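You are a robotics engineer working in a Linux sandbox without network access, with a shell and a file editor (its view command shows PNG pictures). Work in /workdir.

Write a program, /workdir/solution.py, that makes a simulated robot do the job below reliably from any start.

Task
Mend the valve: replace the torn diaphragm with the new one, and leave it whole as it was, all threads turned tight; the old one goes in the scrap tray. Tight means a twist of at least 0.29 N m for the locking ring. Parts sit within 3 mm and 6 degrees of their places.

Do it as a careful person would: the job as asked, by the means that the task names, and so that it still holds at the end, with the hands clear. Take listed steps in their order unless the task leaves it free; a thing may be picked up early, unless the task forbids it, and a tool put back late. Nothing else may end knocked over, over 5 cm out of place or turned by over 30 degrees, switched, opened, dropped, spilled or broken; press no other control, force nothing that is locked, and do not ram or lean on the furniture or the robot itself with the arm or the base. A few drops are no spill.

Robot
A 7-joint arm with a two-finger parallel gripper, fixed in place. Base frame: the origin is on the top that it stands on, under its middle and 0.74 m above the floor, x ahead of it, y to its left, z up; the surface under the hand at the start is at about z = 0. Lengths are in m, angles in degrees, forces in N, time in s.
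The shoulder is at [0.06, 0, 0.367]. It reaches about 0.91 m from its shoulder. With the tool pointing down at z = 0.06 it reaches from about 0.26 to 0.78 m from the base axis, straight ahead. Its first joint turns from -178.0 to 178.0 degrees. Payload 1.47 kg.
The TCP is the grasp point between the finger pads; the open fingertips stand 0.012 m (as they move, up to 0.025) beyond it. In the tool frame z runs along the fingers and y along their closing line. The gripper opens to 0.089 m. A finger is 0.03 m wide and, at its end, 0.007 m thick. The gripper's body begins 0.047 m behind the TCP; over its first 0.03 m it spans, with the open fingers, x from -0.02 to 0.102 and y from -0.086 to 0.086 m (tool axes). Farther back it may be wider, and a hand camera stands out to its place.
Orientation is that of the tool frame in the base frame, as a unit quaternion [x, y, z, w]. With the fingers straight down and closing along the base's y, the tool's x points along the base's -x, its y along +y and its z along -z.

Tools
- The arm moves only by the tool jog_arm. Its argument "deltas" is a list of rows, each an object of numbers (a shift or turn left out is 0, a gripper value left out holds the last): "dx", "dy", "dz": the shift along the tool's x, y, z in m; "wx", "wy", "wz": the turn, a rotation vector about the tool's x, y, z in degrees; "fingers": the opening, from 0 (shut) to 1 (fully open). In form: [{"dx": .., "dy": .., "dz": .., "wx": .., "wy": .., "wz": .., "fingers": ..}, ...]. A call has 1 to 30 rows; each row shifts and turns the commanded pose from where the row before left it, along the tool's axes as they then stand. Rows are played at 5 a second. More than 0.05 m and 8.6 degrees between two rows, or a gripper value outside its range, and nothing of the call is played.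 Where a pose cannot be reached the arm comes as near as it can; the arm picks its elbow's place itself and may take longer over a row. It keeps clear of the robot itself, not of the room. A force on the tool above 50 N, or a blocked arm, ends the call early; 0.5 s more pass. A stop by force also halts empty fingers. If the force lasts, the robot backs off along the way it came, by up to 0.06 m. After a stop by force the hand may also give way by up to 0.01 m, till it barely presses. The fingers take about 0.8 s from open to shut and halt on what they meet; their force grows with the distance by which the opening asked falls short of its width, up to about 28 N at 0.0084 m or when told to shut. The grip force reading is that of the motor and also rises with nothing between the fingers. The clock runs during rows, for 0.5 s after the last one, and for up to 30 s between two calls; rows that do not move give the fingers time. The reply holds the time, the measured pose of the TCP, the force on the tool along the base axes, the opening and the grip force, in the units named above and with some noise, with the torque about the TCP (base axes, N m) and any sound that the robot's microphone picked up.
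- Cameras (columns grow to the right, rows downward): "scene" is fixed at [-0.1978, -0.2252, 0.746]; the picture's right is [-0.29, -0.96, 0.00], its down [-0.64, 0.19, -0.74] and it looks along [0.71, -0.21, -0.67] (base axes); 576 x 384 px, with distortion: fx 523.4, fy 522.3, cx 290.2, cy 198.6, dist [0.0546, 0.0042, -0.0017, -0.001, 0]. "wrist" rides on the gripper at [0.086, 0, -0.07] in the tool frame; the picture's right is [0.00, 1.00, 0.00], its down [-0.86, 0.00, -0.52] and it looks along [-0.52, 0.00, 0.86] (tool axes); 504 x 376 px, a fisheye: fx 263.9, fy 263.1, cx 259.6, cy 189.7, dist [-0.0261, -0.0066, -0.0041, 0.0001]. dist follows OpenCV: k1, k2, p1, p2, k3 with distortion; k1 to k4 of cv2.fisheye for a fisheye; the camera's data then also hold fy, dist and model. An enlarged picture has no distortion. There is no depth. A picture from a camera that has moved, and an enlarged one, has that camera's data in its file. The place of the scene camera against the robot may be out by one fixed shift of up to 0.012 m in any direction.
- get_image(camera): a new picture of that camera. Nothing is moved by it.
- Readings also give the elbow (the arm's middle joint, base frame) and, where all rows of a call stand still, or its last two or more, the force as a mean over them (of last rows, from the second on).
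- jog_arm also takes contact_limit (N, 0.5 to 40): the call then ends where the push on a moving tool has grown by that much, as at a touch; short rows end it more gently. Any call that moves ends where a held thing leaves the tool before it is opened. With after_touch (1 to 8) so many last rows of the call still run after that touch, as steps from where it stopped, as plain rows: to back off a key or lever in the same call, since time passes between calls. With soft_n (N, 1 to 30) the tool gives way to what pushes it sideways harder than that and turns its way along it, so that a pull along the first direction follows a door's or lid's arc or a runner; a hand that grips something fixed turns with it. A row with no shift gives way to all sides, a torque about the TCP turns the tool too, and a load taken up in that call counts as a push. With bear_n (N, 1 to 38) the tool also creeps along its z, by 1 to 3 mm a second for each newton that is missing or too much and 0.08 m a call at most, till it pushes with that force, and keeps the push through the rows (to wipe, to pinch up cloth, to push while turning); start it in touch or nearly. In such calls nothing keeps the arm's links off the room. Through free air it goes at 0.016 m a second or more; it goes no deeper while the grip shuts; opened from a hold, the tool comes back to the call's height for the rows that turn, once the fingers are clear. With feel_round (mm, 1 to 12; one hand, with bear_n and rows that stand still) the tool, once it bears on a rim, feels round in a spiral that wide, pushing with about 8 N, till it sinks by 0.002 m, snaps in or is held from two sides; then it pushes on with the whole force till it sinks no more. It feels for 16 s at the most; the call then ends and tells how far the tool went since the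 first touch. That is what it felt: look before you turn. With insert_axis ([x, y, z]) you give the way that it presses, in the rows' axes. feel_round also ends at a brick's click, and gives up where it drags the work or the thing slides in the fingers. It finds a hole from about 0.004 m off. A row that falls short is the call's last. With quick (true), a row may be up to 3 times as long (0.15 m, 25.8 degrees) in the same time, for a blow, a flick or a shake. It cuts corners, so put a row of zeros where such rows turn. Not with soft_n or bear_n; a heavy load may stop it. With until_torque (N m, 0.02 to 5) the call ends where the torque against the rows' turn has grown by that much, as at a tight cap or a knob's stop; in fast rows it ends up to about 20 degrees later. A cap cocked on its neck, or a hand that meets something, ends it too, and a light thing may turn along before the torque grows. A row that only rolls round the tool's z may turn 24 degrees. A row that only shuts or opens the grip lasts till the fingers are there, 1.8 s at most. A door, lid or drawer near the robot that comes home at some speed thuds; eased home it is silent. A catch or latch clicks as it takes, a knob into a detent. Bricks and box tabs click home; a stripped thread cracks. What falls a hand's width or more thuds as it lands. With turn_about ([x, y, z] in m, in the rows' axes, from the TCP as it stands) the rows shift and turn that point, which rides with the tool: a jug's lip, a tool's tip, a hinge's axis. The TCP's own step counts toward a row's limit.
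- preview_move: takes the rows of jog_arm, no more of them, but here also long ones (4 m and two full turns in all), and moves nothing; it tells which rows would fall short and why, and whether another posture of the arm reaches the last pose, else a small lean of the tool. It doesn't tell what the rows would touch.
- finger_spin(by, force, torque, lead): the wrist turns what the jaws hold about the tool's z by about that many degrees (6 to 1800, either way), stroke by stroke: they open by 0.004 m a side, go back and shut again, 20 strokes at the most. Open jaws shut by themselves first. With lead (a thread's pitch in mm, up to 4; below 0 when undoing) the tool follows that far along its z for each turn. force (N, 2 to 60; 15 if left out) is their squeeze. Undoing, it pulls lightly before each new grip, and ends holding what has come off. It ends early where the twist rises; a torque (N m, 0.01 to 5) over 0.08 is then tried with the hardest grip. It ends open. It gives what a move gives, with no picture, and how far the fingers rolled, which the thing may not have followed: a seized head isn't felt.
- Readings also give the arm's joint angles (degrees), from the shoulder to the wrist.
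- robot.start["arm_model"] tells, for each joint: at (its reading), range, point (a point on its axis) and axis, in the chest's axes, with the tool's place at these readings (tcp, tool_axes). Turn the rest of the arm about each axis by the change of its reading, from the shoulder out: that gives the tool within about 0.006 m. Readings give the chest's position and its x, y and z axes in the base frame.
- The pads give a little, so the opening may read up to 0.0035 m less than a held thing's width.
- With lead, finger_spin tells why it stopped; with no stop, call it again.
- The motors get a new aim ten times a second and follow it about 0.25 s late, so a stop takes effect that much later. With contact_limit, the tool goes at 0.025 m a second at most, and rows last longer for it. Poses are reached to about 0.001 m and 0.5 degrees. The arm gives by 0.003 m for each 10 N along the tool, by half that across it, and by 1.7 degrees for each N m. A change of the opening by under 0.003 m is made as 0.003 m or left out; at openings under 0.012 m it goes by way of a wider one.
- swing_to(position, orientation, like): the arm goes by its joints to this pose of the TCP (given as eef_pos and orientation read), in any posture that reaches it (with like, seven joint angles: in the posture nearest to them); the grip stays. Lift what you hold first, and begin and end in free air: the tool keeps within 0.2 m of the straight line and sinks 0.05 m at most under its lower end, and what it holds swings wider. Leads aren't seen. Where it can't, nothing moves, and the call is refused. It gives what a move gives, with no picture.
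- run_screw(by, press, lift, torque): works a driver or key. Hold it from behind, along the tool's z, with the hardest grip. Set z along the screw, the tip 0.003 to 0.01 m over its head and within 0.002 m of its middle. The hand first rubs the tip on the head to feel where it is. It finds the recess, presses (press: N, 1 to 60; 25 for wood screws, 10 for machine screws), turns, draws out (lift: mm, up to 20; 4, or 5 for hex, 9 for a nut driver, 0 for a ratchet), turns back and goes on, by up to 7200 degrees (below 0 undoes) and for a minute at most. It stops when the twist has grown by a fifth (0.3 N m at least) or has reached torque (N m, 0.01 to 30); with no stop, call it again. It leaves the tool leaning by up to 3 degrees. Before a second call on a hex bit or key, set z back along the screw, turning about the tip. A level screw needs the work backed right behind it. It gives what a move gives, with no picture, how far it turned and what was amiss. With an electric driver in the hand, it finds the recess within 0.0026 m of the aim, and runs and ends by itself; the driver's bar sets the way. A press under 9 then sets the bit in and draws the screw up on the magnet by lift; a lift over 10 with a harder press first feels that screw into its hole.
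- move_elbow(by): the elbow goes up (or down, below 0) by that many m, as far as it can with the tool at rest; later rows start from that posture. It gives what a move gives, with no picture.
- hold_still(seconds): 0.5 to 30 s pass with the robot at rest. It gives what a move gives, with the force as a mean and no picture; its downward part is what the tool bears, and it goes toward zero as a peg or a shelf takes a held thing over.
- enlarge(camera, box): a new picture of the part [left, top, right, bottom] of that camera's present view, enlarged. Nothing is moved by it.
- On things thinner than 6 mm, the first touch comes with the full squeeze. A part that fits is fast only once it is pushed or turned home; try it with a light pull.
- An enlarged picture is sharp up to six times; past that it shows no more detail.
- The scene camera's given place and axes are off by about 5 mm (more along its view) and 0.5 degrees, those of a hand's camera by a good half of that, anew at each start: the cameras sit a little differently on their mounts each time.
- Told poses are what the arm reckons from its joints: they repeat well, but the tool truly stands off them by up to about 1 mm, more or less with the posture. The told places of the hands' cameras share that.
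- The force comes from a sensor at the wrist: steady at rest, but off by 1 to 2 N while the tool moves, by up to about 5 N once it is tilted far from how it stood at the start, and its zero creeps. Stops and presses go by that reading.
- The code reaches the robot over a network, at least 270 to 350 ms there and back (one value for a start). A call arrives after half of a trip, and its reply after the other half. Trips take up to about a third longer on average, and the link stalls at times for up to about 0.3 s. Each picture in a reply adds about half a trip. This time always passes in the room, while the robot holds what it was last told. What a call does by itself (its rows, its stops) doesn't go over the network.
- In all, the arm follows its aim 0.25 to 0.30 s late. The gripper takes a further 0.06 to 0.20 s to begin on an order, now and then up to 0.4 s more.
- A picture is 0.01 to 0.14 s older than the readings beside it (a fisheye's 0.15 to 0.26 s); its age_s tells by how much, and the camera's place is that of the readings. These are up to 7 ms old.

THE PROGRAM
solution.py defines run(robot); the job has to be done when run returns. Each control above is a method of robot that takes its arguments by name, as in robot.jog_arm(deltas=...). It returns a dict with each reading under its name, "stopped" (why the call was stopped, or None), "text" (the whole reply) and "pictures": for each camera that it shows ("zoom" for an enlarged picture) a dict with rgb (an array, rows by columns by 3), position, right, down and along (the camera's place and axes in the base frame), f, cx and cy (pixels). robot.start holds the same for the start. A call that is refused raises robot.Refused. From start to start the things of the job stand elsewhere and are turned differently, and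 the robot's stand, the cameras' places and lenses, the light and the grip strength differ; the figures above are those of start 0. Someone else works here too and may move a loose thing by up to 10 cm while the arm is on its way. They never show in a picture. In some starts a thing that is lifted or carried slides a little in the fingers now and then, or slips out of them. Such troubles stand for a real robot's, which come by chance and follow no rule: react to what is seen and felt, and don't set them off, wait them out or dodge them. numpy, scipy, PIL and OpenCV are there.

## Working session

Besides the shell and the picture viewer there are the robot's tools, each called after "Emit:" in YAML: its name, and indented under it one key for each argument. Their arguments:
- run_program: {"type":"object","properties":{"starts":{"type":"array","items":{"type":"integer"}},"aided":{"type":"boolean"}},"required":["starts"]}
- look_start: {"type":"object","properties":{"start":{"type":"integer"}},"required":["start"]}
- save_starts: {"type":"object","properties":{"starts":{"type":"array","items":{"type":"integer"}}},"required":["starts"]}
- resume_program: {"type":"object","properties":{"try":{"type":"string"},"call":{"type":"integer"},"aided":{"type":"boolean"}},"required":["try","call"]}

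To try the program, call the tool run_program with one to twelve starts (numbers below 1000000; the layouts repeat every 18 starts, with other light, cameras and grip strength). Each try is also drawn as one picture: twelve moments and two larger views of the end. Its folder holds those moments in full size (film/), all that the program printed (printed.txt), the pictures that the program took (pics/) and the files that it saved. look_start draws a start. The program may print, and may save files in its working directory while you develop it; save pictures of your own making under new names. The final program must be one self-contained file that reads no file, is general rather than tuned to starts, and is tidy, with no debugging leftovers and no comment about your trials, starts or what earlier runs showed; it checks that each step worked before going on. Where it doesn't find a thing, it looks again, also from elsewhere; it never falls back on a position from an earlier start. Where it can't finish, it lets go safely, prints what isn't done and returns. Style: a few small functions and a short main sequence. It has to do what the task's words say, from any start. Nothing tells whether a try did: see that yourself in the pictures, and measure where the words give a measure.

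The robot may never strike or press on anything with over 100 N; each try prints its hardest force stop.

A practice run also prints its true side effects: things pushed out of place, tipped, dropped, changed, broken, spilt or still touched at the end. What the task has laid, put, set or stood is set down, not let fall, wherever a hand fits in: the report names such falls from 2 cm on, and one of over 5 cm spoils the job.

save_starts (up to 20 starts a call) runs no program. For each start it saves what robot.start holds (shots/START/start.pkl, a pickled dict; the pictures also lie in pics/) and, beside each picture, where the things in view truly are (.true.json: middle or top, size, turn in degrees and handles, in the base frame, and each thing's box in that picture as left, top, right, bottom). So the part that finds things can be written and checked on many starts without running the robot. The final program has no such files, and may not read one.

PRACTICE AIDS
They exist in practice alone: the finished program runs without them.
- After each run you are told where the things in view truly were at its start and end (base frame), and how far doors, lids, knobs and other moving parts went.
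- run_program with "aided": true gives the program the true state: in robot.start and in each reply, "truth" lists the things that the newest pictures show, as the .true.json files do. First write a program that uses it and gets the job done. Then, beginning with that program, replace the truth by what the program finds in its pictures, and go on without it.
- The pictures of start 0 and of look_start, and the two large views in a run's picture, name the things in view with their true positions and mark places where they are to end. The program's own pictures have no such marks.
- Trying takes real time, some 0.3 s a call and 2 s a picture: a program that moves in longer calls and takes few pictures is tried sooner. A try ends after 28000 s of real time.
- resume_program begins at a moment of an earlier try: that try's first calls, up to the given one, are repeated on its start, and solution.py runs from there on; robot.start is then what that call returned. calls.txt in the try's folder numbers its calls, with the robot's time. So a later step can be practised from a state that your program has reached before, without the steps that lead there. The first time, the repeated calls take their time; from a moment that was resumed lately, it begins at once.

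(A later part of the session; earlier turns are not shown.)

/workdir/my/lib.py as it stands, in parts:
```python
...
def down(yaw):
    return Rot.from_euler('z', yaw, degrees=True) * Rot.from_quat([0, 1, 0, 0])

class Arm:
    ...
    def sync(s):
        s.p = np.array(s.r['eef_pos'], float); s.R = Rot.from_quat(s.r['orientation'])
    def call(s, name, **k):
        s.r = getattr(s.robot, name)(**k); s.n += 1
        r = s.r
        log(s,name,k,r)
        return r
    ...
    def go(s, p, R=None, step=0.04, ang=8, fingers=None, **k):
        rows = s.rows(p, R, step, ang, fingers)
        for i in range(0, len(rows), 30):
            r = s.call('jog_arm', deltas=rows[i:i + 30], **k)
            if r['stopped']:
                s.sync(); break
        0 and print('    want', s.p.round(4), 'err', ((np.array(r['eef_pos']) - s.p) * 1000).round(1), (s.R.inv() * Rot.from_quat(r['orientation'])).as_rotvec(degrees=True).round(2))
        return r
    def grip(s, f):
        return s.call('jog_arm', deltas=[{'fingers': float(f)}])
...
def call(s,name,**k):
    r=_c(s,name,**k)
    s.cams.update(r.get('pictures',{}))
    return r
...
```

```bash
cd /workdir; cat runs/008*/printed.txt | cut -c1-260 | sed 's/jog_arm//; s/contact_limit/cl/' | head -32
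```

```text
#1 hold_still seconds=0.5 t384.0 p[ 304.3 -232.8   93.4] yaw45.2 tilt[-0.1 -0.4] F[-2.53, -0.82, -0.5] M[0.0, 0.0, 0.0] w59.6 g27.9 
      T new diaphragm [0.303, -0.234, 0.077] -90.0 0 [0.066, 0.088]
      T support plate [0.303, -0.234, 0.077] -49.0 0 [0.07, 0.084]
      T valve spring [0.303, -0.234, 0.08] -38.0 0 [0.073, 0.087]
      T valve bonnet [0.304, -0.233, 0.093] -44.0 0 [0.072, 0.113]
      T locking ring [0.304, -0.233, 0.082] -45.0 0 [0.07, 0.094]
      T torn diaphragm [0.454, -0.533, 0.011] -45.0 0 [0.0, 0.022]
      T valve scrap [0.516, -0.375, 0.004] -45.0 None None
      T scrap tray [0.516, -0.375, 0.012] -45.0 0 [0.0, 0.024]
      T leaflet [0.554, -0.095, 0.133] -39.0 0 [0.0, 0.265]
#2  bear_n=5 soft_n=1 t385.9 p[ 304.2 -232.9   91.5] yaw45.3 tilt[-0.  -0.3] F[-1.53, 0.11, 4.02] M[0.05, 0.03, 0.0] w59.6 g28.4 
      T locking ring [0.304, -0.233, 0.08] -45.0 0 [0.068, 0.092]
#3  bear_n=5 soft_n=1 t388.1 p[ 303.4 -232.8   91.5] yaw105.0 tilt[ 0.2 -0.1] F[-1.1, 1.9, 8.4] M[0.03, 0.1, -0.03] w59.6 g28.1 
      T locking ring [0.304, -0.234, 0.08] 15.0 0 [0.068, 0.092]
#4  bear_n=5 until_torque=0.3 t389.8 p[ 303.6 -232.7   91.4] yaw65.5 tilt[ 0.2 -0.4] F[1.5, -2.0, 1.0] M[0.04, 0.18, 0.05] w59.6 g27.7 
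      T locking ring [0.304, -0.233, 0.08] -25.0 0 [0.068, 0.092]
#5  bear_n=5 until_torque=0.3 t391.5 p[ 304.1 -233.2   91.4] yaw25.3 tilt[ 0.2 -0.2] F[1.3, -1.3, 3.1] M[0.03, 0.11, 0.05] w59.6 g27.7 
      T locking ring [0.304, -0.233, 0.08] -65.0 0 [0.068, 0.092]
#6  bear_n=5 until_torque=0.3 t393.2 p[ 304.3 -233.8   91.1] yaw-14.6 tilt[ 0.1 -0.2] F[1.8, -3.2, 5.8] M[0.09, 0.04, 0.06] w59.6 g27.1 
      T locking ring [0.304, -0.233, 0.079] -105.0 0 [0.067, 0.091]
#7  bear_n=5 until_torque=0.3 t394.9 p[ 304.  -234.1   90.9] yaw-54.7 tilt[ 0.1 -0.5] F[1.4, -3.0, 5.0] M[0.03, 0.08, 0.05] w59.6 g27.9 
      T locking ring [0.304, -0.233, 0.079] -145.0 0 [0.067, 0.091]
#8  bear_n=5 until_torque=0.3 t396.6 p[ 303.8 -234.3   90.7] yaw-93.5 tilt[-0.  -0.3] F[2.4, -1.7, 6.1] M[0.03, 0.05, 0.03] w59.6 g27.7 out of reach, approached as far as the arm can: row 4 (row 4: joint 7 at its end (1 is at the shoulder); short by 0.0
      T locking ring [0.304, -0.233, 0.079] 176.0 0 [0.067, 0.091]
#9  bear_n=5 until_torque=0.3 t397.8 p[ 303.8 -234.3   90.7] yaw-93.5 tilt[-0.  -0.5] F[2.8, -3.4, 4.5] M[0.05, 0.16, 0.0] w59.6 g27.8 out of reach, approached as far as the arm can: row 1 (row 1: joint 7 at its end (1 is at the shoulder); short by 0.0 
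#10  bear_n=5 until_torque=0.3 t398.9 p[ 303.9 -234.3   90.7] yaw-93.6 tilt[-0.2 -0.5] F[2.7, -3.3, 4.5] M[0.05, 0.22, -0.02] w59.6 g27.8 out of reach, approached as far as the arm can: row 1 (row 1: joint 7 at its end (1 is at the shoulder); short by 0
#11  bear_n=5 until_torque=0.3 t400.0 p[ 303.9 -234.2   90.7] yaw-93.6 tilt[-0.2 -0.5] F[2.7, -3.0, 4.6] M[0.03, 0.26, -0.03] w59.6 g28.0 out of reach, approached as far as the arm can: row 1 (row 1: joint 7 at its end (1 is at the shoulder); short by 0
#12 finger_spin by=720 force=30 lead=2.5 torque=0.45 t432.0 p[ 303.9 -234.2   90.9] yaw-93.5 tilt[-0.3 -0.5] F[-0.2, 0.1, 0.3] M[0.0, -0.03, 0.0] w59.6 g27.2 fingers rolled: 2.0 | strokes: 5 | stopped: the arm has no room for the strokes
#13   t433.4 p[ 304.1 -232.6   97.2] yaw-93.3 tilt[-0.2 -0.1] F[0.3, -0.2, -0.4] M[0.02, -0.01, 0.02] w59.6 g27.3 stops so far: 1, the hardest at 59 N | stopped in row 2: the force on the tool passed its limit at 59 N (the readings are from after the st
      T locking ring [0.304, -0.233, 0.079] 177.0 0 [0.067, 0.091]
#14   t437.9 p[ 303.2 -234.4   98.3] yaw45.0 tilt[ 0.  -0.4] F[-2.1, -6.3, 0.6] M[-0.14, -0.03, -0.05] w59.6 g28.0 stops so far: 1, the hardest at 59 N
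      T locking ring [0.304, -0.233, 0.08] -45.0 0 [0.068, 0.092]
```

```bash
cd /workdir; cat > my/e1.py <<'E'
def now(a): return np.array(a.r['eef_pos'])
def run(robot):
    a=Arm(robot)
    a.last=a.call('hold_still',seconds=0.5); a.sync()
    V=np.array([0.3038,-0.2331,0]); R=down(45)
    a.call('jog_arm',deltas=[{'wz':-17}]*5,bear_n=4,soft_n=1)
    for i in range(10):
        r=a.call('jog_arm',deltas=[{'wz':10,'dz':0.0025/36}]*12,until_torque=0.12)
        if r['stopped']: break
        a.call('jog_arm',deltas=[{'fingers':0.82}]+[{'wz':-20}]*6+[{},{'fingers':0}])
    a.call('hold_still',seconds=0.5)
    for i in range(25):
        r=a.call('jog_arm',deltas=[{'wz':2},{},{}])
        if r['torque'][2]>1.2: break
    a.grip(0.82)
    a.call('jog_arm',deltas=[{'dz':-0.02}]*3); a.sync()
    a.go(a.p,down(45))
    for d in ['dx','dy','dz']:
        for i in range(6): a.call('jog_arm',deltas=[{d:0.0003}])
        for i in range(4): a.call('jog_arm',deltas=[{d:-0.0003}])
E
cat my/lib.py my/e1.py > solution.py
```

```text
(no output)
```

Emit:
resume_program:
  try: "008_start13"
  call: 195
  aided: true

```text
start 13: the program ran to its end; ended at 533 s after 76 calls; force stops 0; side effects: none; picture: runs/009_start13/film.png
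truly, at the start (base frame, m): new diaphragm middle [0.416, -0.19, 0.011], turned -90.0 degrees; valve bonnet middle [0.304, -0.233, 0.093], turned -45.0 degrees; locking ring middle [0.304, -0.233, 0.074], turned -45.0 degrees; valve scrap top [0.516, -0.375, 0.004], turned -45.0 degrees
truly, at the end (base frame, m): valve bonnet middle [0.304, -0.233, 0.093], turned -45.0 degrees; locking ring middle [0.304, -0.233, 0.074], turned -164.0 degrees; torn diaphragm middle [0.454, -0.533, 0.011], turned -45.0 degrees; valve scrap top [0.516, -0.375, 0.004], turned -45.0 degrees; leaflet middle [0.554, -0.095, 0.133], turned -39.0 degrees; scrap tray middle [0.516, -0.375, 0.012], turned -45.0 degrees
, 0.0] w72.9 g0.1 
#56 jog_arm  t510.3 p[ 303.3 -233.1  142. ] yaw44.9 tilt[-0.2 -0.1] F[0.1, -0.1, 0.2] M[0.02, 0.02, 0.0] w72.9 g0.0 
#57 jog_arm  t511.4 p[ 303.3 -233.1  142. ] yaw44.9 tilt[-0.2 -0.1] F[-0.3, 0.0, 0.1] M[0.01, -0.03, 0.0] w72.9 g0.0 
#58 jog_arm  t512.5 p[ 303.1 -232.2  142. ] yaw44.9 tilt[-0.2 -0.1] F[0.2, -0.1, 0.0] M[0.02, 0.03, 0.0] w72.9 g0.0 
#59 jog_arm  t513.6 p[ 303.1 -232.2  142. ] yaw44.9 tilt[-0.2 -0.1] F[0.0, 0.0, -0.1] M[0.01, 0.0, 0.0] w72.9 g0.0 
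#60 jog_arm  t514.8 p[ 303.1 -232.2  142. ] yaw44.9 tilt[-0.2 -0.1] F[-0.1, 0.2, -0.2] M[-0.03, -0.01, 0.0] w72.9 g0.1 
#61 jog_arm  t515.9 p[ 303.1 -232.2  142. ] yaw44.9 tilt[-0.2 -0.1] F[-0.2, -0.2, -0.1] M[0.04, -0.03, 0.0] w72.9 g0.0 
#62 jog_arm  t517.0 p[ 301.7 -231.5  142. ] yaw44.9 tilt[-0.2 -0.1] F[-0.3, -0.1, -0.1] M[0.03, -0.04, 0.0] w72.9 g0.0 
#63 jog_arm  t518.1 p[ 301.7 -231.5  142. ] yaw44.9 tilt[-0.2 -0.1] F[-0.3, 0.0, -0.1] M[0.02, -0.03, 0.0] w72.9 g0.0 
#64 jog_arm  t519.3 p[ 303.1 -232.3  141.8] yaw44.9 tilt[-0.2 -0.1] F[0.0, 0.3, 0.0] M[-0.03, 0.01, 0.0] w72.9 g0.1 
#65 jog_arm  t520.4 p[ 303.1 -232.2  141.8] yaw44.9 tilt[-0.2 -0.1] F[-0.1, 0.3, -0.1] M[-0.02, -0.02, 0.0] w72.9 g0.1 
#66 jog_arm  t521.5 p[ 303.1 -232.2  141.8] yaw44.9 tilt[-0.2 -0.1] F[0.1, 0.1, -0.2] M[-0.01, 0.01, 0.0] w72.9 g0.1 
#67 jog_arm  t522.6 p[ 303.1 -232.2  141.8] yaw44.9 tilt[-0.2 -0.1] F[-0.1, 0.4, -0.1] M[-0.04, -0.01, 0.0] w72.9 g0.1 
#68 jog_arm  t523.8 p[ 303.1 -232.2  141.8] yaw44.9 tilt[-0.2 -0.1] F[0.0, 0.3, -0.4] M[-0.03, 0.0, 0.0] w72.9 g0.0 
#69 jog_arm  t524.9 p[ 302.9 -232.4  140.8] yaw44.9 tilt[-0.2 -0.1] F[0.0, 0.3, 0.4] M[-0.03, 0.01, 0.01] w72.9 g0.1 
#70 jog_arm  t526.0 p[ 302.9 -232.4  140.8] yaw44.9 tilt[-0.2 -0.1] F[0.0, 0.0, 0.1] M[0.01, 0.01, 0.0] w72.9 g0.1 
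#71 jog_arm  t527.1 p[ 302.9 -232.3  140.8] yaw44.9 tilt[-0.2 -0.1] F[0.0, 0.2, 0.1] M[-0.02, 0.01, -0.01] w72.9 g0.0 
#72 jog_arm  t528.1 p[ 302.9 -232.4  140.8] yaw44.9 tilt[-0.2 -0.1] F[0.0, -0.2, 0.0] M[0.05, 0.01, 0.0] w72.9 g0.1 
#73 jog_arm  t529.2 p[ 302.9 -232.4  140.8] yaw44.9 tilt[-0.2 -0.1] F[-0.1, -0.1, 0.3] M[0.03, 0.0, 0.0] w72.9 g0.0 
#74 jog_arm  t530.3 p[ 302.9 -232.3  140.8] yaw44.9 tilt[-0.2 -0.1] F[-0.3, 0.1, 0.1] M[0.01, -0.03, 0.0] w72.9 g0.1 
#75 jog_arm  t531.4 p[ 302.9 -232.3  140.8] yaw44.9 tilt[-0.2 -0.1] F[0.0, 0.3, -0.1] M[-0.03, 0.01, 0.0] w72.9 g0.0 
#76 jog_arm  t532.5 p[ 302.7 -232.3  141.8] yaw45.0 tilt[-0.2 -0.1] F[-0.1, -0.1, 0.0] M[0.02, -0.01, 0.0] w72.9 g0.1
```

```bash
cd /workdir; cat runs/009*/printed.txt | cut -c1-200 | sed 's/jog_arm//; s/contact_limit/cl/' | tail -n +10 | sed -E '/w73.[0-9] g0/s/F\[.*//'
```

```text
#3  until_torque=0.12 t393.8 p[ 304.1 -233.3   90.9] yaw10.6 tilt[ 0.5 -0.4] F[2.6, -0.3, 5.2] M[-0.19, 0.03, 0.04] w59.6 g28.1 
      T locking ring [0.304, -0.233, 0.079] -80.0 0 [0.067, 0.091]
#4   t398.4 p[ 301.9 -232.2   89.2] yaw130.2 tilt[0.3 0.1] F[-0.14, 0.32, -0.06] M[0.0, -0.01, 0.03] w59.2 g27.8 
#5  until_torque=0.12 t401.8 p[ 305.3 -233.4   88.5] yaw10.0 tilt[ 0.6 -0.4] F[5.5, -0.3, 0.2] M[-0.27, 0.08, 0.06] w59.2 g27.4 
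      T locking ring [0.304, -0.233, 0.079] 160.0 0 [0.067, 0.091]
#6   t406.7 p[ 302.4 -232.6   88.3] yaw130.3 tilt[ 0.4 -0. ] F[-0.13, 0.19, 0.15] M[0.02, -0.03, -0.02] w59.2 g27.4 
#7  until_torque=0.12 t411.6 p[ 304.6 -233.3   87.7] yaw10.2 tilt[ 0.6 -0.4] F[4.6, -2.4, -0.1] M[0.09, 0.1, 0.05] w59.2 g27.9 
      T locking ring [0.304, -0.233, 0.078] 40.0 0 [0.066, 0.09]
#8   t416.5 p[ 302.2 -232.5   87. ] yaw130.3 tilt[ 0.6 -0.3] F[-0.09, -0.04, 0.19] M[0.03, -0.03, 0.0] w59.6 g27.5 
#9  until_torque=0.12 t421.0 p[ 304.7 -233.4   86.3] yaw10.3 tilt[ 0.4 -0.2] F[4.3, -2.7, 0.0] M[0.11, 0.08, 0.06] w59.6 g27.6 
      T locking ring [0.304, -0.233, 0.077] -80.0 0 [0.065, 0.089]
#10   t425.8 p[ 302.1 -231.9   85.7] yaw130.4 tilt[ 0.2 -0.2] F[-0.17, -0.02, 0.22] M[0.04, -0.01, -0.01] w58.8 g27.3 
#11  until_torque=0.12 t430.3 p[ 305.4 -233.4   85.1] yaw9.9 tilt[ 0.5 -0.1] F[5.2, -1.3, -0.1] M[0.2, 0.06, -0.02] w58.8 g27.3 
      T locking ring [0.304, -0.233, 0.076] 159.0 0 [0.064, 0.088]
#12   t435.1 p[ 302.1 -232.1   84.5] yaw130.3 tilt[0.4 0.1] F[-0.12, 0.07, 0.54] M[0.15, -0.18, 0.0] w59.2 g28.1 
#13  until_torque=0.12 t438.4 p[ 305.2 -233.3   83.5] yaw10.3 tilt[ 0.1 -0.2] F[4.7, -6.5, -0.1] M[0.27, 0.15, 0.06] w59.2 g27.5 
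      T locking ring [0.304, -0.233, 0.075] 40.0 0 [0.063, 0.087]
#14   t442.7 p[ 302.1 -232.1   83.1] yaw130.4 tilt[ 0.4 -0.3] F[-0.18, -0.03, 0.26] M[0.16, -0.08, -0.05] w59.6 g28.0 
#15  until_torque=0.12 t446.0 p[ 305.1 -233.4   82.6] yaw10.2 tilt[ 0.5 -0.2] F[4.3, -0.6, 1.7] M[0.08, 0.07, 0.05] w59.6 g27.8 
      T locking ring [0.304, -0.233, 0.074] -81.0 0 [0.062, 0.086]
#16   t451.1 p[ 302.3 -232.5   82.5] yaw130.3 tilt[0.3 0. ] F[-0.06, 0.05, 0.03] M[0.05, 0.02, 0.04] w58.8 g27.9 
#17  until_torque=0.12 t453.8 p[ 303.1 -233.7   82. ] yaw51.6 tilt[0.2 0.1] F[-0.8, -1.8, 0.3] M[0.0, 0.14, -0.71] w58.5 g27.4 stopped in row 10: the torque grew by the amount asked; the comman
      T locking ring [0.304, -0.233, 0.074] -163.0 0 [0.062, 0.086]
#18 hold_still seconds=0.5 t455.2 p[ 303.1 -233.6   82. ] yaw52.0 tilt[ 0.2 -0.2] F[-1.06, -3.01, 1.11] M[-0.35, -0.53, -0.37] w58.5 g27.4 
      T locking ring [0.304, -0.233, 0.074] -162.0 0 [0.062, 0.086]
#19   t456.6 p[ 303.3 -233.5   82. ] yaw51.8 tilt[-0.  -0.3] F[-2.28, -4.47, 0.67] M[0.25, 0.34, 0.3] w58.5 g27.4 
#20   t458.1 p[ 303.9 -233.2   81.9] yaw50.3 tilt[ 0.1 -0.3] F[-1.84, -4.26, 0.8] M[0.08, 0.4, 0.5] w58.5 g27.6 
      T locking ring [0.304, -0.233, 0.074] -163.0 0 [0.062, 0.086]
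#21   t459.6 p[ 304.2 -232.8   81.9] yaw49.0 tilt[ 0.  -0.4] F[-1.99, -2.9, 0.69] M[-0.24, -0.17, 0.92] w58.8 g27.1 
#22   t461.1 p[ 305.1 -231.8   81.8] yaw46.8 tilt[ 0.2 -0.2] F[0.2, -0.77, 0.64] M[0.36, 0.31, 0.95] w59.2 g27.5 
#23   t462.6 p[ 305.6 -231.5   81.8] yaw44.9 tilt[ 0.2 -0.2] F[2.4, 1.56, 0.7] M[0.1, 0.19, 0.86] w59.2 g27.5 
#24   t464.1 p[ 304.9 -232.3   81.8] yaw42.6 tilt[ 0.2 -0.2] F[1.92, 0.48, 0.58] M[-0.23, -0.09, 0.83] w59.6 g28.2 
#25   t465.6 p[ 304.3 -232.6   81.9] yaw40.4 tilt[ 0.2 -0.2] F[2.14, -1.02, 0.31] M[-0.23, -0.26, 0.68] w59.6 g28.1 
#26   t467.2 p[ 305.1 -232.1   81.9] yaw38.5 tilt[ 0.2 -0.2] F[2.65, 0.17, 0.75] M[0.3, 0.4, 0.63] w59.6 g28.1 
#27   t468.8 p[ 304.6 -232.6   81.9] yaw36.0 tilt[ 0.2 -0.3] F[2.14, -0.96, 0.43] M[-0.22, -0.21, 0.68] w59.6 g28.1 
#28   t470.3 p[ 305.2 -232.3   82. ] yaw34.0 tilt[ 0.2 -0.2] F[2.65, 0.2, 0.78] M[0.14, 0.22, 0.4] w59.2 g28.2 
#29   t471.8 p[ 304.6 -233.    82.2] yaw31.8 tilt[ 0.3 -0.2] F[2.2, -0.74, 0.43] M[0.23, 0.3, 0.27] w58.8 g27.6 
#30   t473.3 p[ 305.1 -232.8   82.3] yaw30.1 tilt[ 0.3 -0.2] F[2.45, -0.08, 0.71] M[-0.16, -0.22, 0.49] w58.8 g27.3 
#31   t474.9 p[ 305.  -233.    82.3] yaw28.7 tilt[ 0.3 -0.2] F[2.16, -0.78, 0.49] M[0.39, 0.29, 0.81] w58.5 g27.2 
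#32   t476.4 p[ 305.1 -232.9   82.3] yaw27.0 tilt[ 0.2 -0.2] F[1.75, -2.82, 0.25] M[-0.04, -0.08, 1.03] w58.8 g27.3 
#33   t477.9 p[ 305.1 -232.8   82.2] yaw25.0 tilt[ 0.2 -0.3] F[2.56, -1.42, 0.38] M[0.38, 0.19, 1.12] w58.8 g27.5 
      T locking ring [0.304, -0.233, 0.074] -164.0 0 [0.062, 0.086]
#34   t479.4 p[ 305.9 -232.8   82.2] yaw23.0 tilt[ 0.2 -0.3] F[4.67, -2.5, 0.32] M[0.49, 0.22, 0.96] w59.2 g27.5 
#35   t481.1 p[ 306.3 -232.8   82.3] yaw20.6 tilt[ 0.4 -0.1] F[4.55, -0.49, 0.66] M[-0.47, -0.13, 0.65] w59.2 g28.0 
#36   t482.7 p[ 305.6 -233.1   82.4] yaw18.9 tilt[ 0.5 -0.3] F[4.3, -3.15, -0.03] M[-0.38, -0.14, 0.84] w59.6 g27.8 
#37   t484.2 p[ 306.4 -233.    82.5] yaw16.4 tilt[ 0.6 -0. ] F[4.77, -2.84, 0.37] M[0.54, 0.12, 0.77] w59.6 g28.3 
      T valve bonnet [0.304, -0.233, 0.093] -45.0 0 [0.072, 0.113]
#38   t485.8 p[ 305.6 -233.3   82.6] yaw14.1 tilt[ 0.7 -0.3] F[4.02, -3.15, 0.28] M[0.3, 0.16, 0.6] w59.6 g27.9 
#39   t487.3 p[ 305.9 -233.3   82.7] yaw12.4 tilt[ 0.3 -0.3] F[4.26, -2.96, 0.14] M[0.11, 0.02, 0.62] w59.6 g27.8 
#40   t488.8 p[ 304.9 -233.4   82.7] yaw9.8 tilt[ 0.4 -0.2] F[2.49, -2.19, 0.29] M[-0.33, -0.18, 0.46] w59.2 g27.9 
#41   t490.3 p[ 305.  -233.4   82.7] yaw7.9 tilt[ 0.5 -0.2] F[2.72, -2.53, 0.2] M[0.09, 0.01, 0.42] w58.8 g28.2 
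#42   t491.8 p[ 305.1 -233.4   82.8] yaw5.8 tilt[ 0.5 -0.1] F[3.39, -1.99, 1.3] M[0.4, 0.15, 0.48] w58.8 g27.2 
#43   t493.3 p[ 304.8 -233.5   82.7] yaw4.2 tilt[ 0.6 -0.2] F[2.55, -1.85, 2.22] M[0.68, 0.11, 0.85] w58.5 g27.2 
#44   t495.6 p[ 304.7 -233.6   82.5] yaw4.1 tilt[ 0.7 -0.1] F[0.56, 0.1, -0.05] M[-0.01, -0.01, 0.01] w72.9 g0.0 
#45   t497.1 p[ 303.9 -231.8  142.3] yaw3.0 tilt[ 0.3 -0.1] F[-0.1, 0.0, -0.1] M[0.01, 0.0, 0.0] w72.9 g0.0 
#46   t499.2 p[ 304.1 -232.1  142.2] yaw45.0 tilt[-0.2 -0.1] F[-0.2, 0.4, 0.1] M[-0.05, -0.02, 0.01] w72.9 g0.1 
#47   t500.3 p[ 304.1 -232.1  142.2] yaw44.9 tilt[-0.2 -0.1] F[-0.2, 0.5, 0.1] M[-0.07, -0.03, 0.0] w72.9 g0.1 
#48   t501.4 p[ 303.3 -233.1  142. ] yaw45.0 tilt[-0.2 -0.1] F[-0.2, 0.4, -0.1] M[-0.06, -0.03, 0.0] w72.9 g0.0 
#49   t502.5 p[ 303.2 -233.1  142. ] yaw44.9 tilt[-0.2 -0.1] F[-0.3, 0.2, 0.0] M[-0.02, -0.03, 0.0] w72.9 g0.1 
#50   t503.6 p[ 303.2 -233.1  142. ] yaw44.9 tilt[-0.2 -0.1] F[-0.2, 0.1, 0.1] M[-0.02, -0.02, 0.0] w72.9 g0.0 
#51   t504.7 p[ 303.2 -233.1  142. ] yaw44.9 tilt[-0.2 -0.1] F[-0.3, 0.2, 0.3] M[-0.02, -0.04, 0.0] w72.9 g0.1 
#52   t505.8 p[ 302.3 -233.6  142.1] yaw44.9 tilt[-0.2 -0.1] F[0.1, 0.1, 0.2] M[0.0, 0.02, 0.01] w72.9 g0.1 
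#53   t506.9 p[ 302.4 -233.6  142.1] yaw44.9 tilt[-0.2 -0.1] F[-0.2, 0.1, 0.3] M[-0.01, -0.02, 0.0] w72.9 g0.0 
#54   t508.1 p[ 303.4 -233.1  142.1] yaw45.0 tilt[-0.2 -0.1] F[0.0, 0.0, 0.0] M[0.0, 0.01, 0.01] w72.9 g0.1 
#55   t509.2 p[ 303.3 -233.1  142. ] yaw44.9 tilt[-0.2 -0.1] F[-0.2, 0.2, 0.2] M[-0.03, -0.02, 0.0] w72.9 g0.1 
#56   t510.3 p[ 303.3 -233.1  142. ] yaw44.9 tilt[-0.2 -0.1] F[0.1, -0.1, 0.2] M[0.02, 0.02, 0.0] w72.9 g0.0 
#57   t511.4 p[ 303.3 -233.1  142. ] yaw44.9 tilt[-0.2 -0.1] F[-0.3, 0.0, 0.1] M[0.01, -0.03, 0.0] w72.9 g0.0 
#58   t512.5 p[ 303.1 -232.2  142. ] yaw44.9 tilt[-0.2 -0.1] F[0.2, -0.1, 0.0] M[0.02, 0.03, 0.0] w72.9 g0.0 
#59   t513.6 p[ 303.1 -232.2  142. ] yaw44.9 tilt[-0.2 -0.1] F[0.0, 0.0, -0.1] M[0.01, 0.0, 0.0] w72.9 g0.0 
#60   t514.8 p[ 303.1 -232.2  142. ] yaw44.9 tilt[-0.2 -0.1] F[-0.1, 0.2, -0.2] M[-0.03, -0.01, 0.0] w72.9 g0.1 
#61   t515.9 p[ 303.1 -232.2  142. ] yaw44.9 tilt[-0.2 -0.1] F[-0.2, -0.2, -0.1] M[0.04, -0.03, 0.0] w72.9 g0.0 
#62   t517.0 p[ 301.7 -231.5  142. ] yaw44.9 tilt[-0.2 -0.1] F[-0.3, -0.1, -0.1] M[0.03, -0.04, 0.0] w72.9 g0.0 
#63   t518.1 p[ 301.7 -231.5  142. ] yaw44.9 tilt[-0.2 -0.1] F[-0.3, 0.0, -0.1] M[0.02, -0.03, 0.0] w72.9 g0.0 
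#64   t519.3 p[ 303.1 -232.3  141.8] yaw44.9 tilt[-0.2 -0.1] F[0.0, 0.3, 0.0] M[-0.03, 0.01, 0.0] w72.9 g0.1 
#65   t520.4 p[ 303.1 -232.2  141.8] yaw44.9 tilt[-0.2 -0.1] F[-0.1, 0.3, -0.1] M[-0.02, -0.02, 0.0] w72.9 g0.1 
#66   t521.5 p[ 303.1 -232.2  141.8] yaw44.9 tilt[-0.2 -0.1] F[0.1, 0.1, -0.2] M[-0.01, 0.01, 0.0] w72.9 g0.1 
#67   t522.6 p[ 303.1 -232.2  141.8] yaw44.9 tilt[-0.2 -0.1] F[-0.1, 0.4, -0.1] M[-0.04, -0.01, 0.0] w72.9 g0.1 
#68   t523.8 p[ 303.1 -232.2  141.8] yaw44.9 tilt[-0.2 -0.1] F[0.0, 0.3, -0.4] M[-0.03, 0.0, 0.0] w72.9 g0.0 
#69   t524.9 p[ 302.9 -232.4  140.8] yaw44.9 tilt[-0.2 -0.1] F[0.0, 0.3, 0.4] M[-0.03, 0.01, 0.01] w72.9 g0.1 
#70   t526.0 p[ 302.9 -232.4  140.8] yaw44.9 tilt[-0.2 -0.1] F[0.0, 0.0, 0.1] M[0.01, 0.01, 0.0] w72.9 g0.1 
#71   t527.1 p[ 302.9 -232.3  140.8] yaw44.9 tilt[-0.2 -0.1] F[0.0, 0.2, 0.1] M[-0.02, 0.01, -0.01] w72.9 g0.0 
#72   t528.1 p[ 302.9 -232.4  140.8] yaw44.9 tilt[-0.2 -0.1] F[0.0, -0.2, 0.0] M[0.05, 0.01, 0.0] w72.9 g0.1 
#73   t529.2 p[ 302.9 -232.4  140.8] yaw44.9 tilt[-0.2 -0.1] F[-0.1, -0.1, 0.3] M[0.03, 0.0, 0.0] w72.9 g0.0 
#74   t530.3 p[ 302.9 -232.3  140.8] yaw44.9 tilt[-0.2 -0.1] F[-0.3, 0.1, 0.1] M[0.01, -0.03, 0.0] w72.9 g0.1 
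#75   t531.4 p[ 302.9 -232.3  140.8] yaw44.9 tilt[-0.2 -0.1] F[0.0, 0.3, -0.1] M[-0.03, 0.01, 0.0] w72.9 g0.0 
#76   t532.5 p[ 302.7 -232.3  141.8] yaw45.0 tilt[-0.2 -0.1] F[-0.1, -0.1, 0.0] M[0.02, -0.01, 0.0] w72.9 g0.1 
```

```bash
cd /workdir; cat > my/e1.py <<'E'
def run(robot):
    a=Arm(robot)
    V=np.array([0.3038,-0.2331,0.13]); R=down(45)
    def J(rows,**k):
        r=robot.jog_arm(deltas=rows,**k); a.r=r
        print(((np.array(r['eef_pos'])-V)*1000).round(1),r['joint angles'],r['time']); return r
    def to(p,lift=0,g=1):
        e=(p-np.array(a.r['eef_pos']))*g; l=R.inv().apply(e)
        rows=[dict(dx=l[0],dy=l[1],dz=l[2])]
        if lift: rows=[dict(dx=l[0],dy=l[1],dz=l[2]-lift),dict(dz=lift)]
        return J([{k:float(v) for k,v in r.items()} for r in rows])
    to(V)
    print('steps'); 
    for i in range(8): J([dict(dx=0.0004)])
    print('lift, same aim')
    to(V)
    for i in range(5): J([dict(dz=-0.01),dict(dz=0.01)])
    print('circle, same aim')
    for i in range(4): J([dict(dx=0.004,dy=0.004,dz=-0.004),dict(dx=-0.004,dy=-0.004,dz=0.004)])
    print('lift+corr')
    for i in range(6): to(V,0.01,0.7)
    print('corr only')
    for i in range(8): to(V+[0.003,0,0],0,0.6)
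E
cat my/lib.py my/e1.py > solution.py; grep -c . runs/009*/calls.txt
```

```text
271
```

Emit:
resume_program:
  try: "009_start13"
  call: 241

```text
start 13: the program ran to its end; ended at 540 s after 33 calls; force stops 0; side effects: none; picture: runs/010_start13/film.png
truly, at the start (base frame, m): new diaphragm middle [0.416, -0.19, 0.011], turned -90.0 degrees; valve bonnet middle [0.304, -0.233, 0.093], turned -45.0 degrees; locking ring middle [0.304, -0.233, 0.074], turned -45.0 degrees; valve scrap top [0.516, -0.375, 0.004], turned -45.0 degrees
truly, at the end (base frame, m): valve bonnet middle [0.304, -0.233, 0.093], turned -45.0 degrees; locking ring middle [0.304, -0.233, 0.074], turned -164.0 degrees; torn diaphragm middle [0.454, -0.533, 0.011], turned -45.0 degrees; valve scrap top [0.516, -0.375, 0.004], turned -45.0 degrees; leaflet middle [0.554, -0.095, 0.133], turned -39.0 degrees; scrap tray middle [0.516, -0.375, 0.012], turned -45.0 degrees
[-0.1 -0.5  0.3] [-131.5, -28.9, 95.5, 152.2, 52.3, 37.2, 53.9] 500.5
steps
[-0.2 -0.4 -0.4] [-131.8, -28.8, 95.7, 152.2, 52.3, 37.1, 53.8] 501.6
[-0.2 -0.4 -0.4] [-131.8, -28.8, 95.7, 152.2, 52.3, 37.1, 53.8] 502.8
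[-1.3 -0.9 -0.4] [-131.7, -28.8, 95.6, 152.4, 52.3, 37.0, 53.6] 503.9
[-1.1 -1.7 -0.5] [-132.1, -28.8, 95.8, 152.2, 52.3, 37.1, 53.6] 505.0
[-1.2 -1.6 -0.5] [-132.1, -28.8, 95.8, 152.2, 52.3, 37.1, 53.6] 506.1
[-2.1 -1.8  0.5] [-131.7, -28.8, 95.2, 152.3, 52.1, 37.2, 53.5] 507.2
[-2.  -1.9  0.6] [-131.7, -28.8, 95.3, 152.3, 52.1, 37.2, 53.6] 508.3
[-2.  -3.1  0.3] [-132.1, -28.8, 95.4, 152.2, 52.1, 37.2, 53.5] 509.6
lift, same aim
[-0.4  0.9 -0.7] [-131.3, -28.8, 95.5, 152.5, 52.4, 37.0, 53.9] 510.8
[ 0.4  0.8 -0.2] [-131.3, -28.7, 95.5, 152.3, 52.2, 37.0, 54.1] 512.1
[-0.6  0.6 -0.3] [-131.3, -28.5, 95.3, 152.5, 52.0, 36.9, 54.1] 513.4
[-0.4  0.5 -0.1] [-131.2, -28.4, 95.3, 152.5, 51.8, 36.9, 54.3] 514.7
[-0.3  0.5 -0.2] [-131.3, -28.3, 95.4, 152.4, 51.6, 36.7, 54.4] 516.1
[-0.2  0.2 -0.6] [-131.6, -28.1, 95.6, 152.4, 51.5, 36.5, 54.5] 517.3
circle, same aim
[-1.   0.3 -1. ] [-131.8, -26.8, 95.8, 152.7, 50.1, 35.5, 55.4] 518.7
[-0.1  0.8  0. ] [-131.5, -26.8, 95.5, 152.6, 50.0, 35.7, 55.6] 520.0
[-0.7  1.  -0.6] [-131.4, -26.7, 95.5, 152.8, 50.0, 35.5, 55.6] 521.4
[-0.3  0.6 -0.4] [-131.6, -26.6, 95.6, 152.7, 49.8, 35.5, 55.7] 522.7
lift+corr
[ 0.2 -0.5  0.1] [-131.8, -26.5, 95.6, 152.6, 49.5, 35.5, 55.8] 524.0
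[0.  0.4 0.1] [-131.5, -26.3, 95.5, 152.7, 49.4, 35.3, 56.0] 525.3
[-0.1  0.1 -0.5] [-132.1, -25.0, 95.9, 152.9, 47.9, 34.3, 57.0] 526.7
[ 0.1 -0.3  0.1] [-132.0, -24.9, 95.7, 152.8, 47.6, 34.3, 57.2] 528.0
[-0.6 -0.3 -0.3] [-132.0, -24.7, 95.7, 152.9, 47.4, 34.1, 57.3] 529.4
[0.3 0.8 0.2] [-131.8, -23.4, 95.5, 153.2, 45.7, 33.3, 58.6] 530.6
corr only
[ 1.2 -0.3 -0.2] [-132.3, -23.5, 96.1, 152.9, 45.7, 33.3, 58.6] 531.7
[ 2.2  0.  -0.1] [-132.4, -23.5, 96.3, 152.8, 45.8, 33.3, 58.7] 532.8
[ 3.1  0.4 -0.4] [-132.5, -23.6, 96.5, 152.7, 45.8, 33.4, 58.8] 533.9
[ 3.   0.4 -0.4] [-132.5, -23.6, 96.5, 152.7, 45.8, 33.4, 58.8] 535.1
[2.8 0.  1. ] [-132.1, -23.6, 95.9, 152.7, 45.6, 33.6, 58.9] 536.2
[ 3.1  0.1 -0.2] [-132.6, -23.6, 96.5, 152.7, 45.8, 33.4, 58.8] 537.4
[ 3.  -0.1 -0.1] [-132.6, -23.6, 96.5, 152.7, 45.8, 33.4, 58.8] 538.5
[ 3.  -0.1 -0.1] [-132.6, -23.6, 96.5, 152.7, 45.8, 33.4, 58.8] 539.6
```

```bash
cd /workdir; cat > my/aided.py <<'E'
import numpy as np, cv2, pickle
from scipy.spatial.transform import Rotation as Rot
UP=np.array([0,0,1.])
def down(yaw): return Rot.from_euler('z', yaw, degrees=True) * Rot.from_quat([0, 1, 0, 0])
class Slip(Exception): pass
class Hand:
    def __init__(s, robot):
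        s.robot=robot; s.r=robot.start; s.n=0; s.T={}; s.held=None; s.rel=None; s.sync(); s.note(s.r,'start')
    @property
    def pos(s): return np.array(s.r['eef_pos'])
    @property
    def rot(s): return Rot.from_quat(s.r['orientation'])
    def sync(s): s.p,s.R=s.pos,s.rot
    def note(s,r,name):
        for t in r.get('truth',[]):
            c=np.array(t.get('centre',t.get('top'))); old=s.T.get(t['name']); s.T[t['name']]=t; t['c']=c
            if t['name']==s.held:
                rel=s.rot.inv().apply(c-s.pos)*1000
                if s.rel is None or np.abs(rel-s.rel).max()>1.8 or abs(t['tilt']-old['tilt'])>1.5:
                    print(f"   #{s.n} t{s.r['time']} {t['name']} in hand {rel.round(1)} tilt {t['tilt']} at {c} w{s.r['gripper_width']}"); s.rel=rel
            elif old is not None and (np.abs(c-old['c']).max()>0.0025 or abs((t.get('tilt') or 0)-(old.get('tilt') or 0))>2):
                print(f"   #{s.n} t{s.r['time']} MOVED {t['name']} {old['c']} -> {c} tilt {t.get('tilt')} tcp {s.pos}")
    def call(s,name,**k):
        r=getattr(s.robot,name)(**k); s.n+=1
        if 'eef_pos' in r: s.r=r
        s.note(r,name)
        ex=[l for l in r['text'].split('\n') if l.split(':')[0] not in ('taken','time','eef_pos','orientation','force','mean force','torque','gripper_width','grip_force','joint angles','elbow','chest position','chest axes',"joints allow a turn about the tool's z of") and 'changed by as much' not in l and 'of its own' not in l]
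        if ex: print(f'   #{s.n} t{s.r["time"]}',name,s.pos,' | '.join(ex)[:250])
        return r
    def move(s,p=None,R=None,step=0.03,ang=8,fingers=None,**k):
        p=s.p if p is None else np.array(p,float); R=s.R if R is None else R
        rv=(s.R.inv()*R).as_rotvec()
        if np.linalg.norm(rv[:2])<0.02 and np.linalg.norm(p-s.p)<1e-4 and ang==8: ang=20
        n=int(max(1,np.ceil(np.linalg.norm(p-s.p)/step),np.ceil(np.degrees(np.linalg.norm(rv))/ang)))
        rows=[]
        for i in range(n):
            l=(s.R*Rot.from_rotvec(rv*i/n)).inv().apply((p-s.p)/n)
            rows.append(dict(zip(['dx','dy','dz','wx','wy','wz'],map(float,[*l,*np.degrees(rv/n)]))))
            if fingers is not None: rows[-1]['fingers']=min(1,fingers/0.089)
        s.p,s.R=p,R
        for i in range(0,n,30):
            r=s.call('jog_arm',deltas=rows[i:i+30],**k)
            if r['stopped'] or 'soft_n' in k or 'bear_n' in k:
                s.p=s.pos
                if np.linalg.norm(rv)>1e-3 or 'soft_n' in k: s.R=s.rot
            if r['stopped']:
                if s.held and 'as much' not in r['stopped'] and 'torque' not in r['stopped']: raise Slip(r['stopped'])
                break
        return r['stopped']
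    def settle(s,p,tol=0.0004):
        for i in range(8):
            e=np.array(p)-s.pos
            if np.hypot(*e[:2])<tol and abs(e[2])<0.001: break
            s.move(s.p+0.6*e)
        s.p=np.array(p,float)
    def grip(s,w): s.move(fingers=w); return s.r['gripper_width']
    def pic(s,cam='wrist'): s.call('get_image',camera=cam)
PARTS={'locking ring':dict(h=.024,tip=.002,w=.0596,op=.076,seat=.068,entry=.113),
 'valve bonnet':dict(h=.041,tip=.021,w=.026,op=.044,seat=.072,entry=.088),
 'valve spring':dict(h=.014,tip=.002,w=.0248,op=.038,seat=.073,entry=.088),
 'support plate':dict(h=.014,tip=.005,w=.018,op=.032,seat=.070,entry=.088),
 'torn diaphragm':dict(h=.022,tip=.009,w=.010,op=.026,seat=.066,entry=.072),
 'new diaphragm':dict(h=.022,tip=.009,w=.010,op=.026,seat=.066,entry=.072)}
def reach(w): return np.interp(w,[0,.018,.04,.0622,.0888],[.025,.0257,.0247,.021,.0125])
R0=down(45)
def foot(h,n): return h.T[n]['c']-UP*PARTS[n]['h']/2
def hold_z(n): return PARTS[n]['tip']+reach(PARTS[n]['w'])
def travel(h,xy,z,top=0.16):
    if np.linalg.norm(h.p[:2]-xy[:2])>0.01:
        h.move([*h.p[:2],max(top,h.p[2])]); h.move([*xy[:2],max(top,z)],R0)
    h.move([*xy[:2],z],R0)
def pick(h,n):
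    P=PARTS[n]
    for k in range(4):
        h.grip(P['op'])
        f=foot(h,n); travel(h,f,f[2]+hold_z(n)+0.05)
        if np.linalg.norm(foot(h,n)-f)>0.003: continue
        if h.T[n]['tilt']>10: raise RuntimeError('tilted '+n)
        h.move(f+UP*(hold_z(n)+0.02)); h.settle(f+UP*(hold_z(n)+0.02))
        h.move(f+UP*hold_z(n),step=0.005,contact_limit=4)
        w=h.grip(0)
        if abs(w-P['w'])<0.003: h.held=n; h.rel=None; return
        print('   missed',n,w)
        h.grip(P['op']); h.move(h.p+UP*0.05)
    raise RuntimeError('cannot pick')
def release(h,n):
    h.held=None; h.grip(PARTS[n]['op']); h.move(h.p+UP*0.04,step=0.01)
def put(h,n,where,seat=False):
    P=PARTS[n]
    top=(0.12 if 'ring'==n[-4:] and 'spring' not in n else 0.10)+hold_z(n)
    if h.p[2]>0.08: h.move([*h.p[:2],top],step=0.01)
    travel(h,where,(P['entry'] if seat else where[2])+0.006+hold_z(n),top)
    off=h.pos-foot(h,n)
    if seat:
        off[:2]=np.where(abs(off[:2])<0.0015,0,off[:2])
        h.settle(np.array([*where[:2],P['entry']+0.002])+off)
    z=where[2]+off[2]
    st=h.move([*h.p[:2],z-0.003],step=0.002,contact_limit=3)
    if h.pos[2]>z+0.0012:
        z0=h.pos[2]
        h.call('jog_arm',deltas=[{}]*15,bear_n=5,soft_n=1); h.sync()
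        print('   blocked',n,round((z0-z)*1000,1),'->',round((h.pos[2]-z)*1000,1),h.r['force'])
def carry(h,n,where,seat=False,held=False):
    print(n,'->',where.round(3),'t',h.r['time'])
    for k in range(4):
        try:
            if not held: pick(h,n)
            put(h,n,where() if callable(where) else where,seat); return
        except Slip as e:
            h.held=None; held=False; h.call('hold_still',seconds=2); t=h.T[n]
            print('   SLIP',n,'lies at',t['c'],'tilt',t['tilt'],t['foot_top_z'],'tcp',h.pos,'w',h.r['gripper_width'])
            h.pic('scene'); h.pic(); h.sync()
    raise RuntimeError('cannot carry')
def unscrew(h,V):
    n='locking ring'; z=0.062+hold_z(n)
    h.grip(.076); travel(h,V,0.135); h.move(R=down(10)); h.settle([*V[:2],0.135]); h.move([*V[:2],z],step=0.01,contact_limit=5)
    for i in range(12):
        h.settle([*V[:2],z],0.0006); h.grip(0)
        if i==0:
            tq=[]
            for j in range(6): h.move(R=down(10+2*j+2)); tq.append(h.r['torque'][2])
            print('   breakaway',tq)
        z+=0.0025/3
        h.move([*V[:2],z],down(130),ang=8.01)
        if i>=5:
            st=h.move(h.p+UP*0.005,step=0.001,contact_limit=4)
            if not st: print('   off after',i+1,h.T[n]['c']); h.held=n; h.rel=None; return
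            h.move([*V[:2],z])
        h.grip(.074); h.move(R=down(10))
    raise RuntimeError('stuck')
def screw(h,V):
    n='locking ring'
    h.call('jog_arm',deltas=[{'wz':-17}]*5,bear_n=4,soft_n=1); h.sync(); h.held=None
    z=h.pos[2]
    for i in range(10):
        z-=0.0025/3
        st=h.move([*V[:2],z],down(10),ang=5,until_torque=0.3)
        if st: break
        h.grip(.074); h.move(R=down(130)); h.settle([*V[:2],z],0.0006); h.grip(0)
    print('   strokes',i+1,h.r['torque'],h.T[n]['c'],h.T[n]['yaw'])
    release(h,n)
def run(robot):
    h=Hand(robot)
    V=h.T['locking ring']['c']*[1,1,0]
    h.move([*h.p[:2],0.40])
    h.call('swing_to',position=[V[0]-0.05,V[1]-0.05,0.40],orientation=list(R0.as_quat()),like=[-35,0,0,110,0,70,100]); h.sync()
    h.pic(); h.move([*V[:2],0.2],R0)
    obs=[(h.T['new diaphragm']['c'][:2],0.08),(h.T['valve scrap']['c'][:2],0.13)]
    u=np.array([1,-1])/2**.5; v=np.array([-1,-1])/2**.5
    cand=sorted([(a,b) for a in np.arange(-0.1,0.2,0.01) for b in np.arange(0.11,0.3,0.01)],key=lambda q:np.hypot(*q))
    spot={}
    for n in ['support plate','valve spring','valve bonnet','locking ring']:
        for a,b in cand:
            q=V[:2]+a*u+b*v
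            if all(np.linalg.norm(q-o)>r for o,r in obs) and np.linalg.norm(q)>0.36: break
        spot[n]=np.array([*q,0]); obs.append((q,0.085))
    unscrew(h,V)
    carry(h,'locking ring',spot['locking ring'],held=True); release(h,'locking ring')
    for n in ['valve bonnet','valve spring','support plate']:
        carry(h,n,spot[n]); release(h,n)
    carry(h,'torn diaphragm',h.T['valve scrap']['c']); release(h,'torn diaphragm')
    for n in ['new diaphragm','support plate','valve spring','valve bonnet','locking ring']:
        carry(h,n,V+UP*PARTS[n]['seat'],True)
        if n!='locking ring': release(h,n); print('   seated',h.T[n]['c']-V,h.T[n]['tilt'])
    screw(h,V); h.move(h.p+UP*0.05)
    print('END',{k:(t['c'],t.get('tilt')) for k,t in h.T.items() if 'dia' in k or 'ring' in k})
E
cp my/aided.py solution.py
```

```text
(no output)
```

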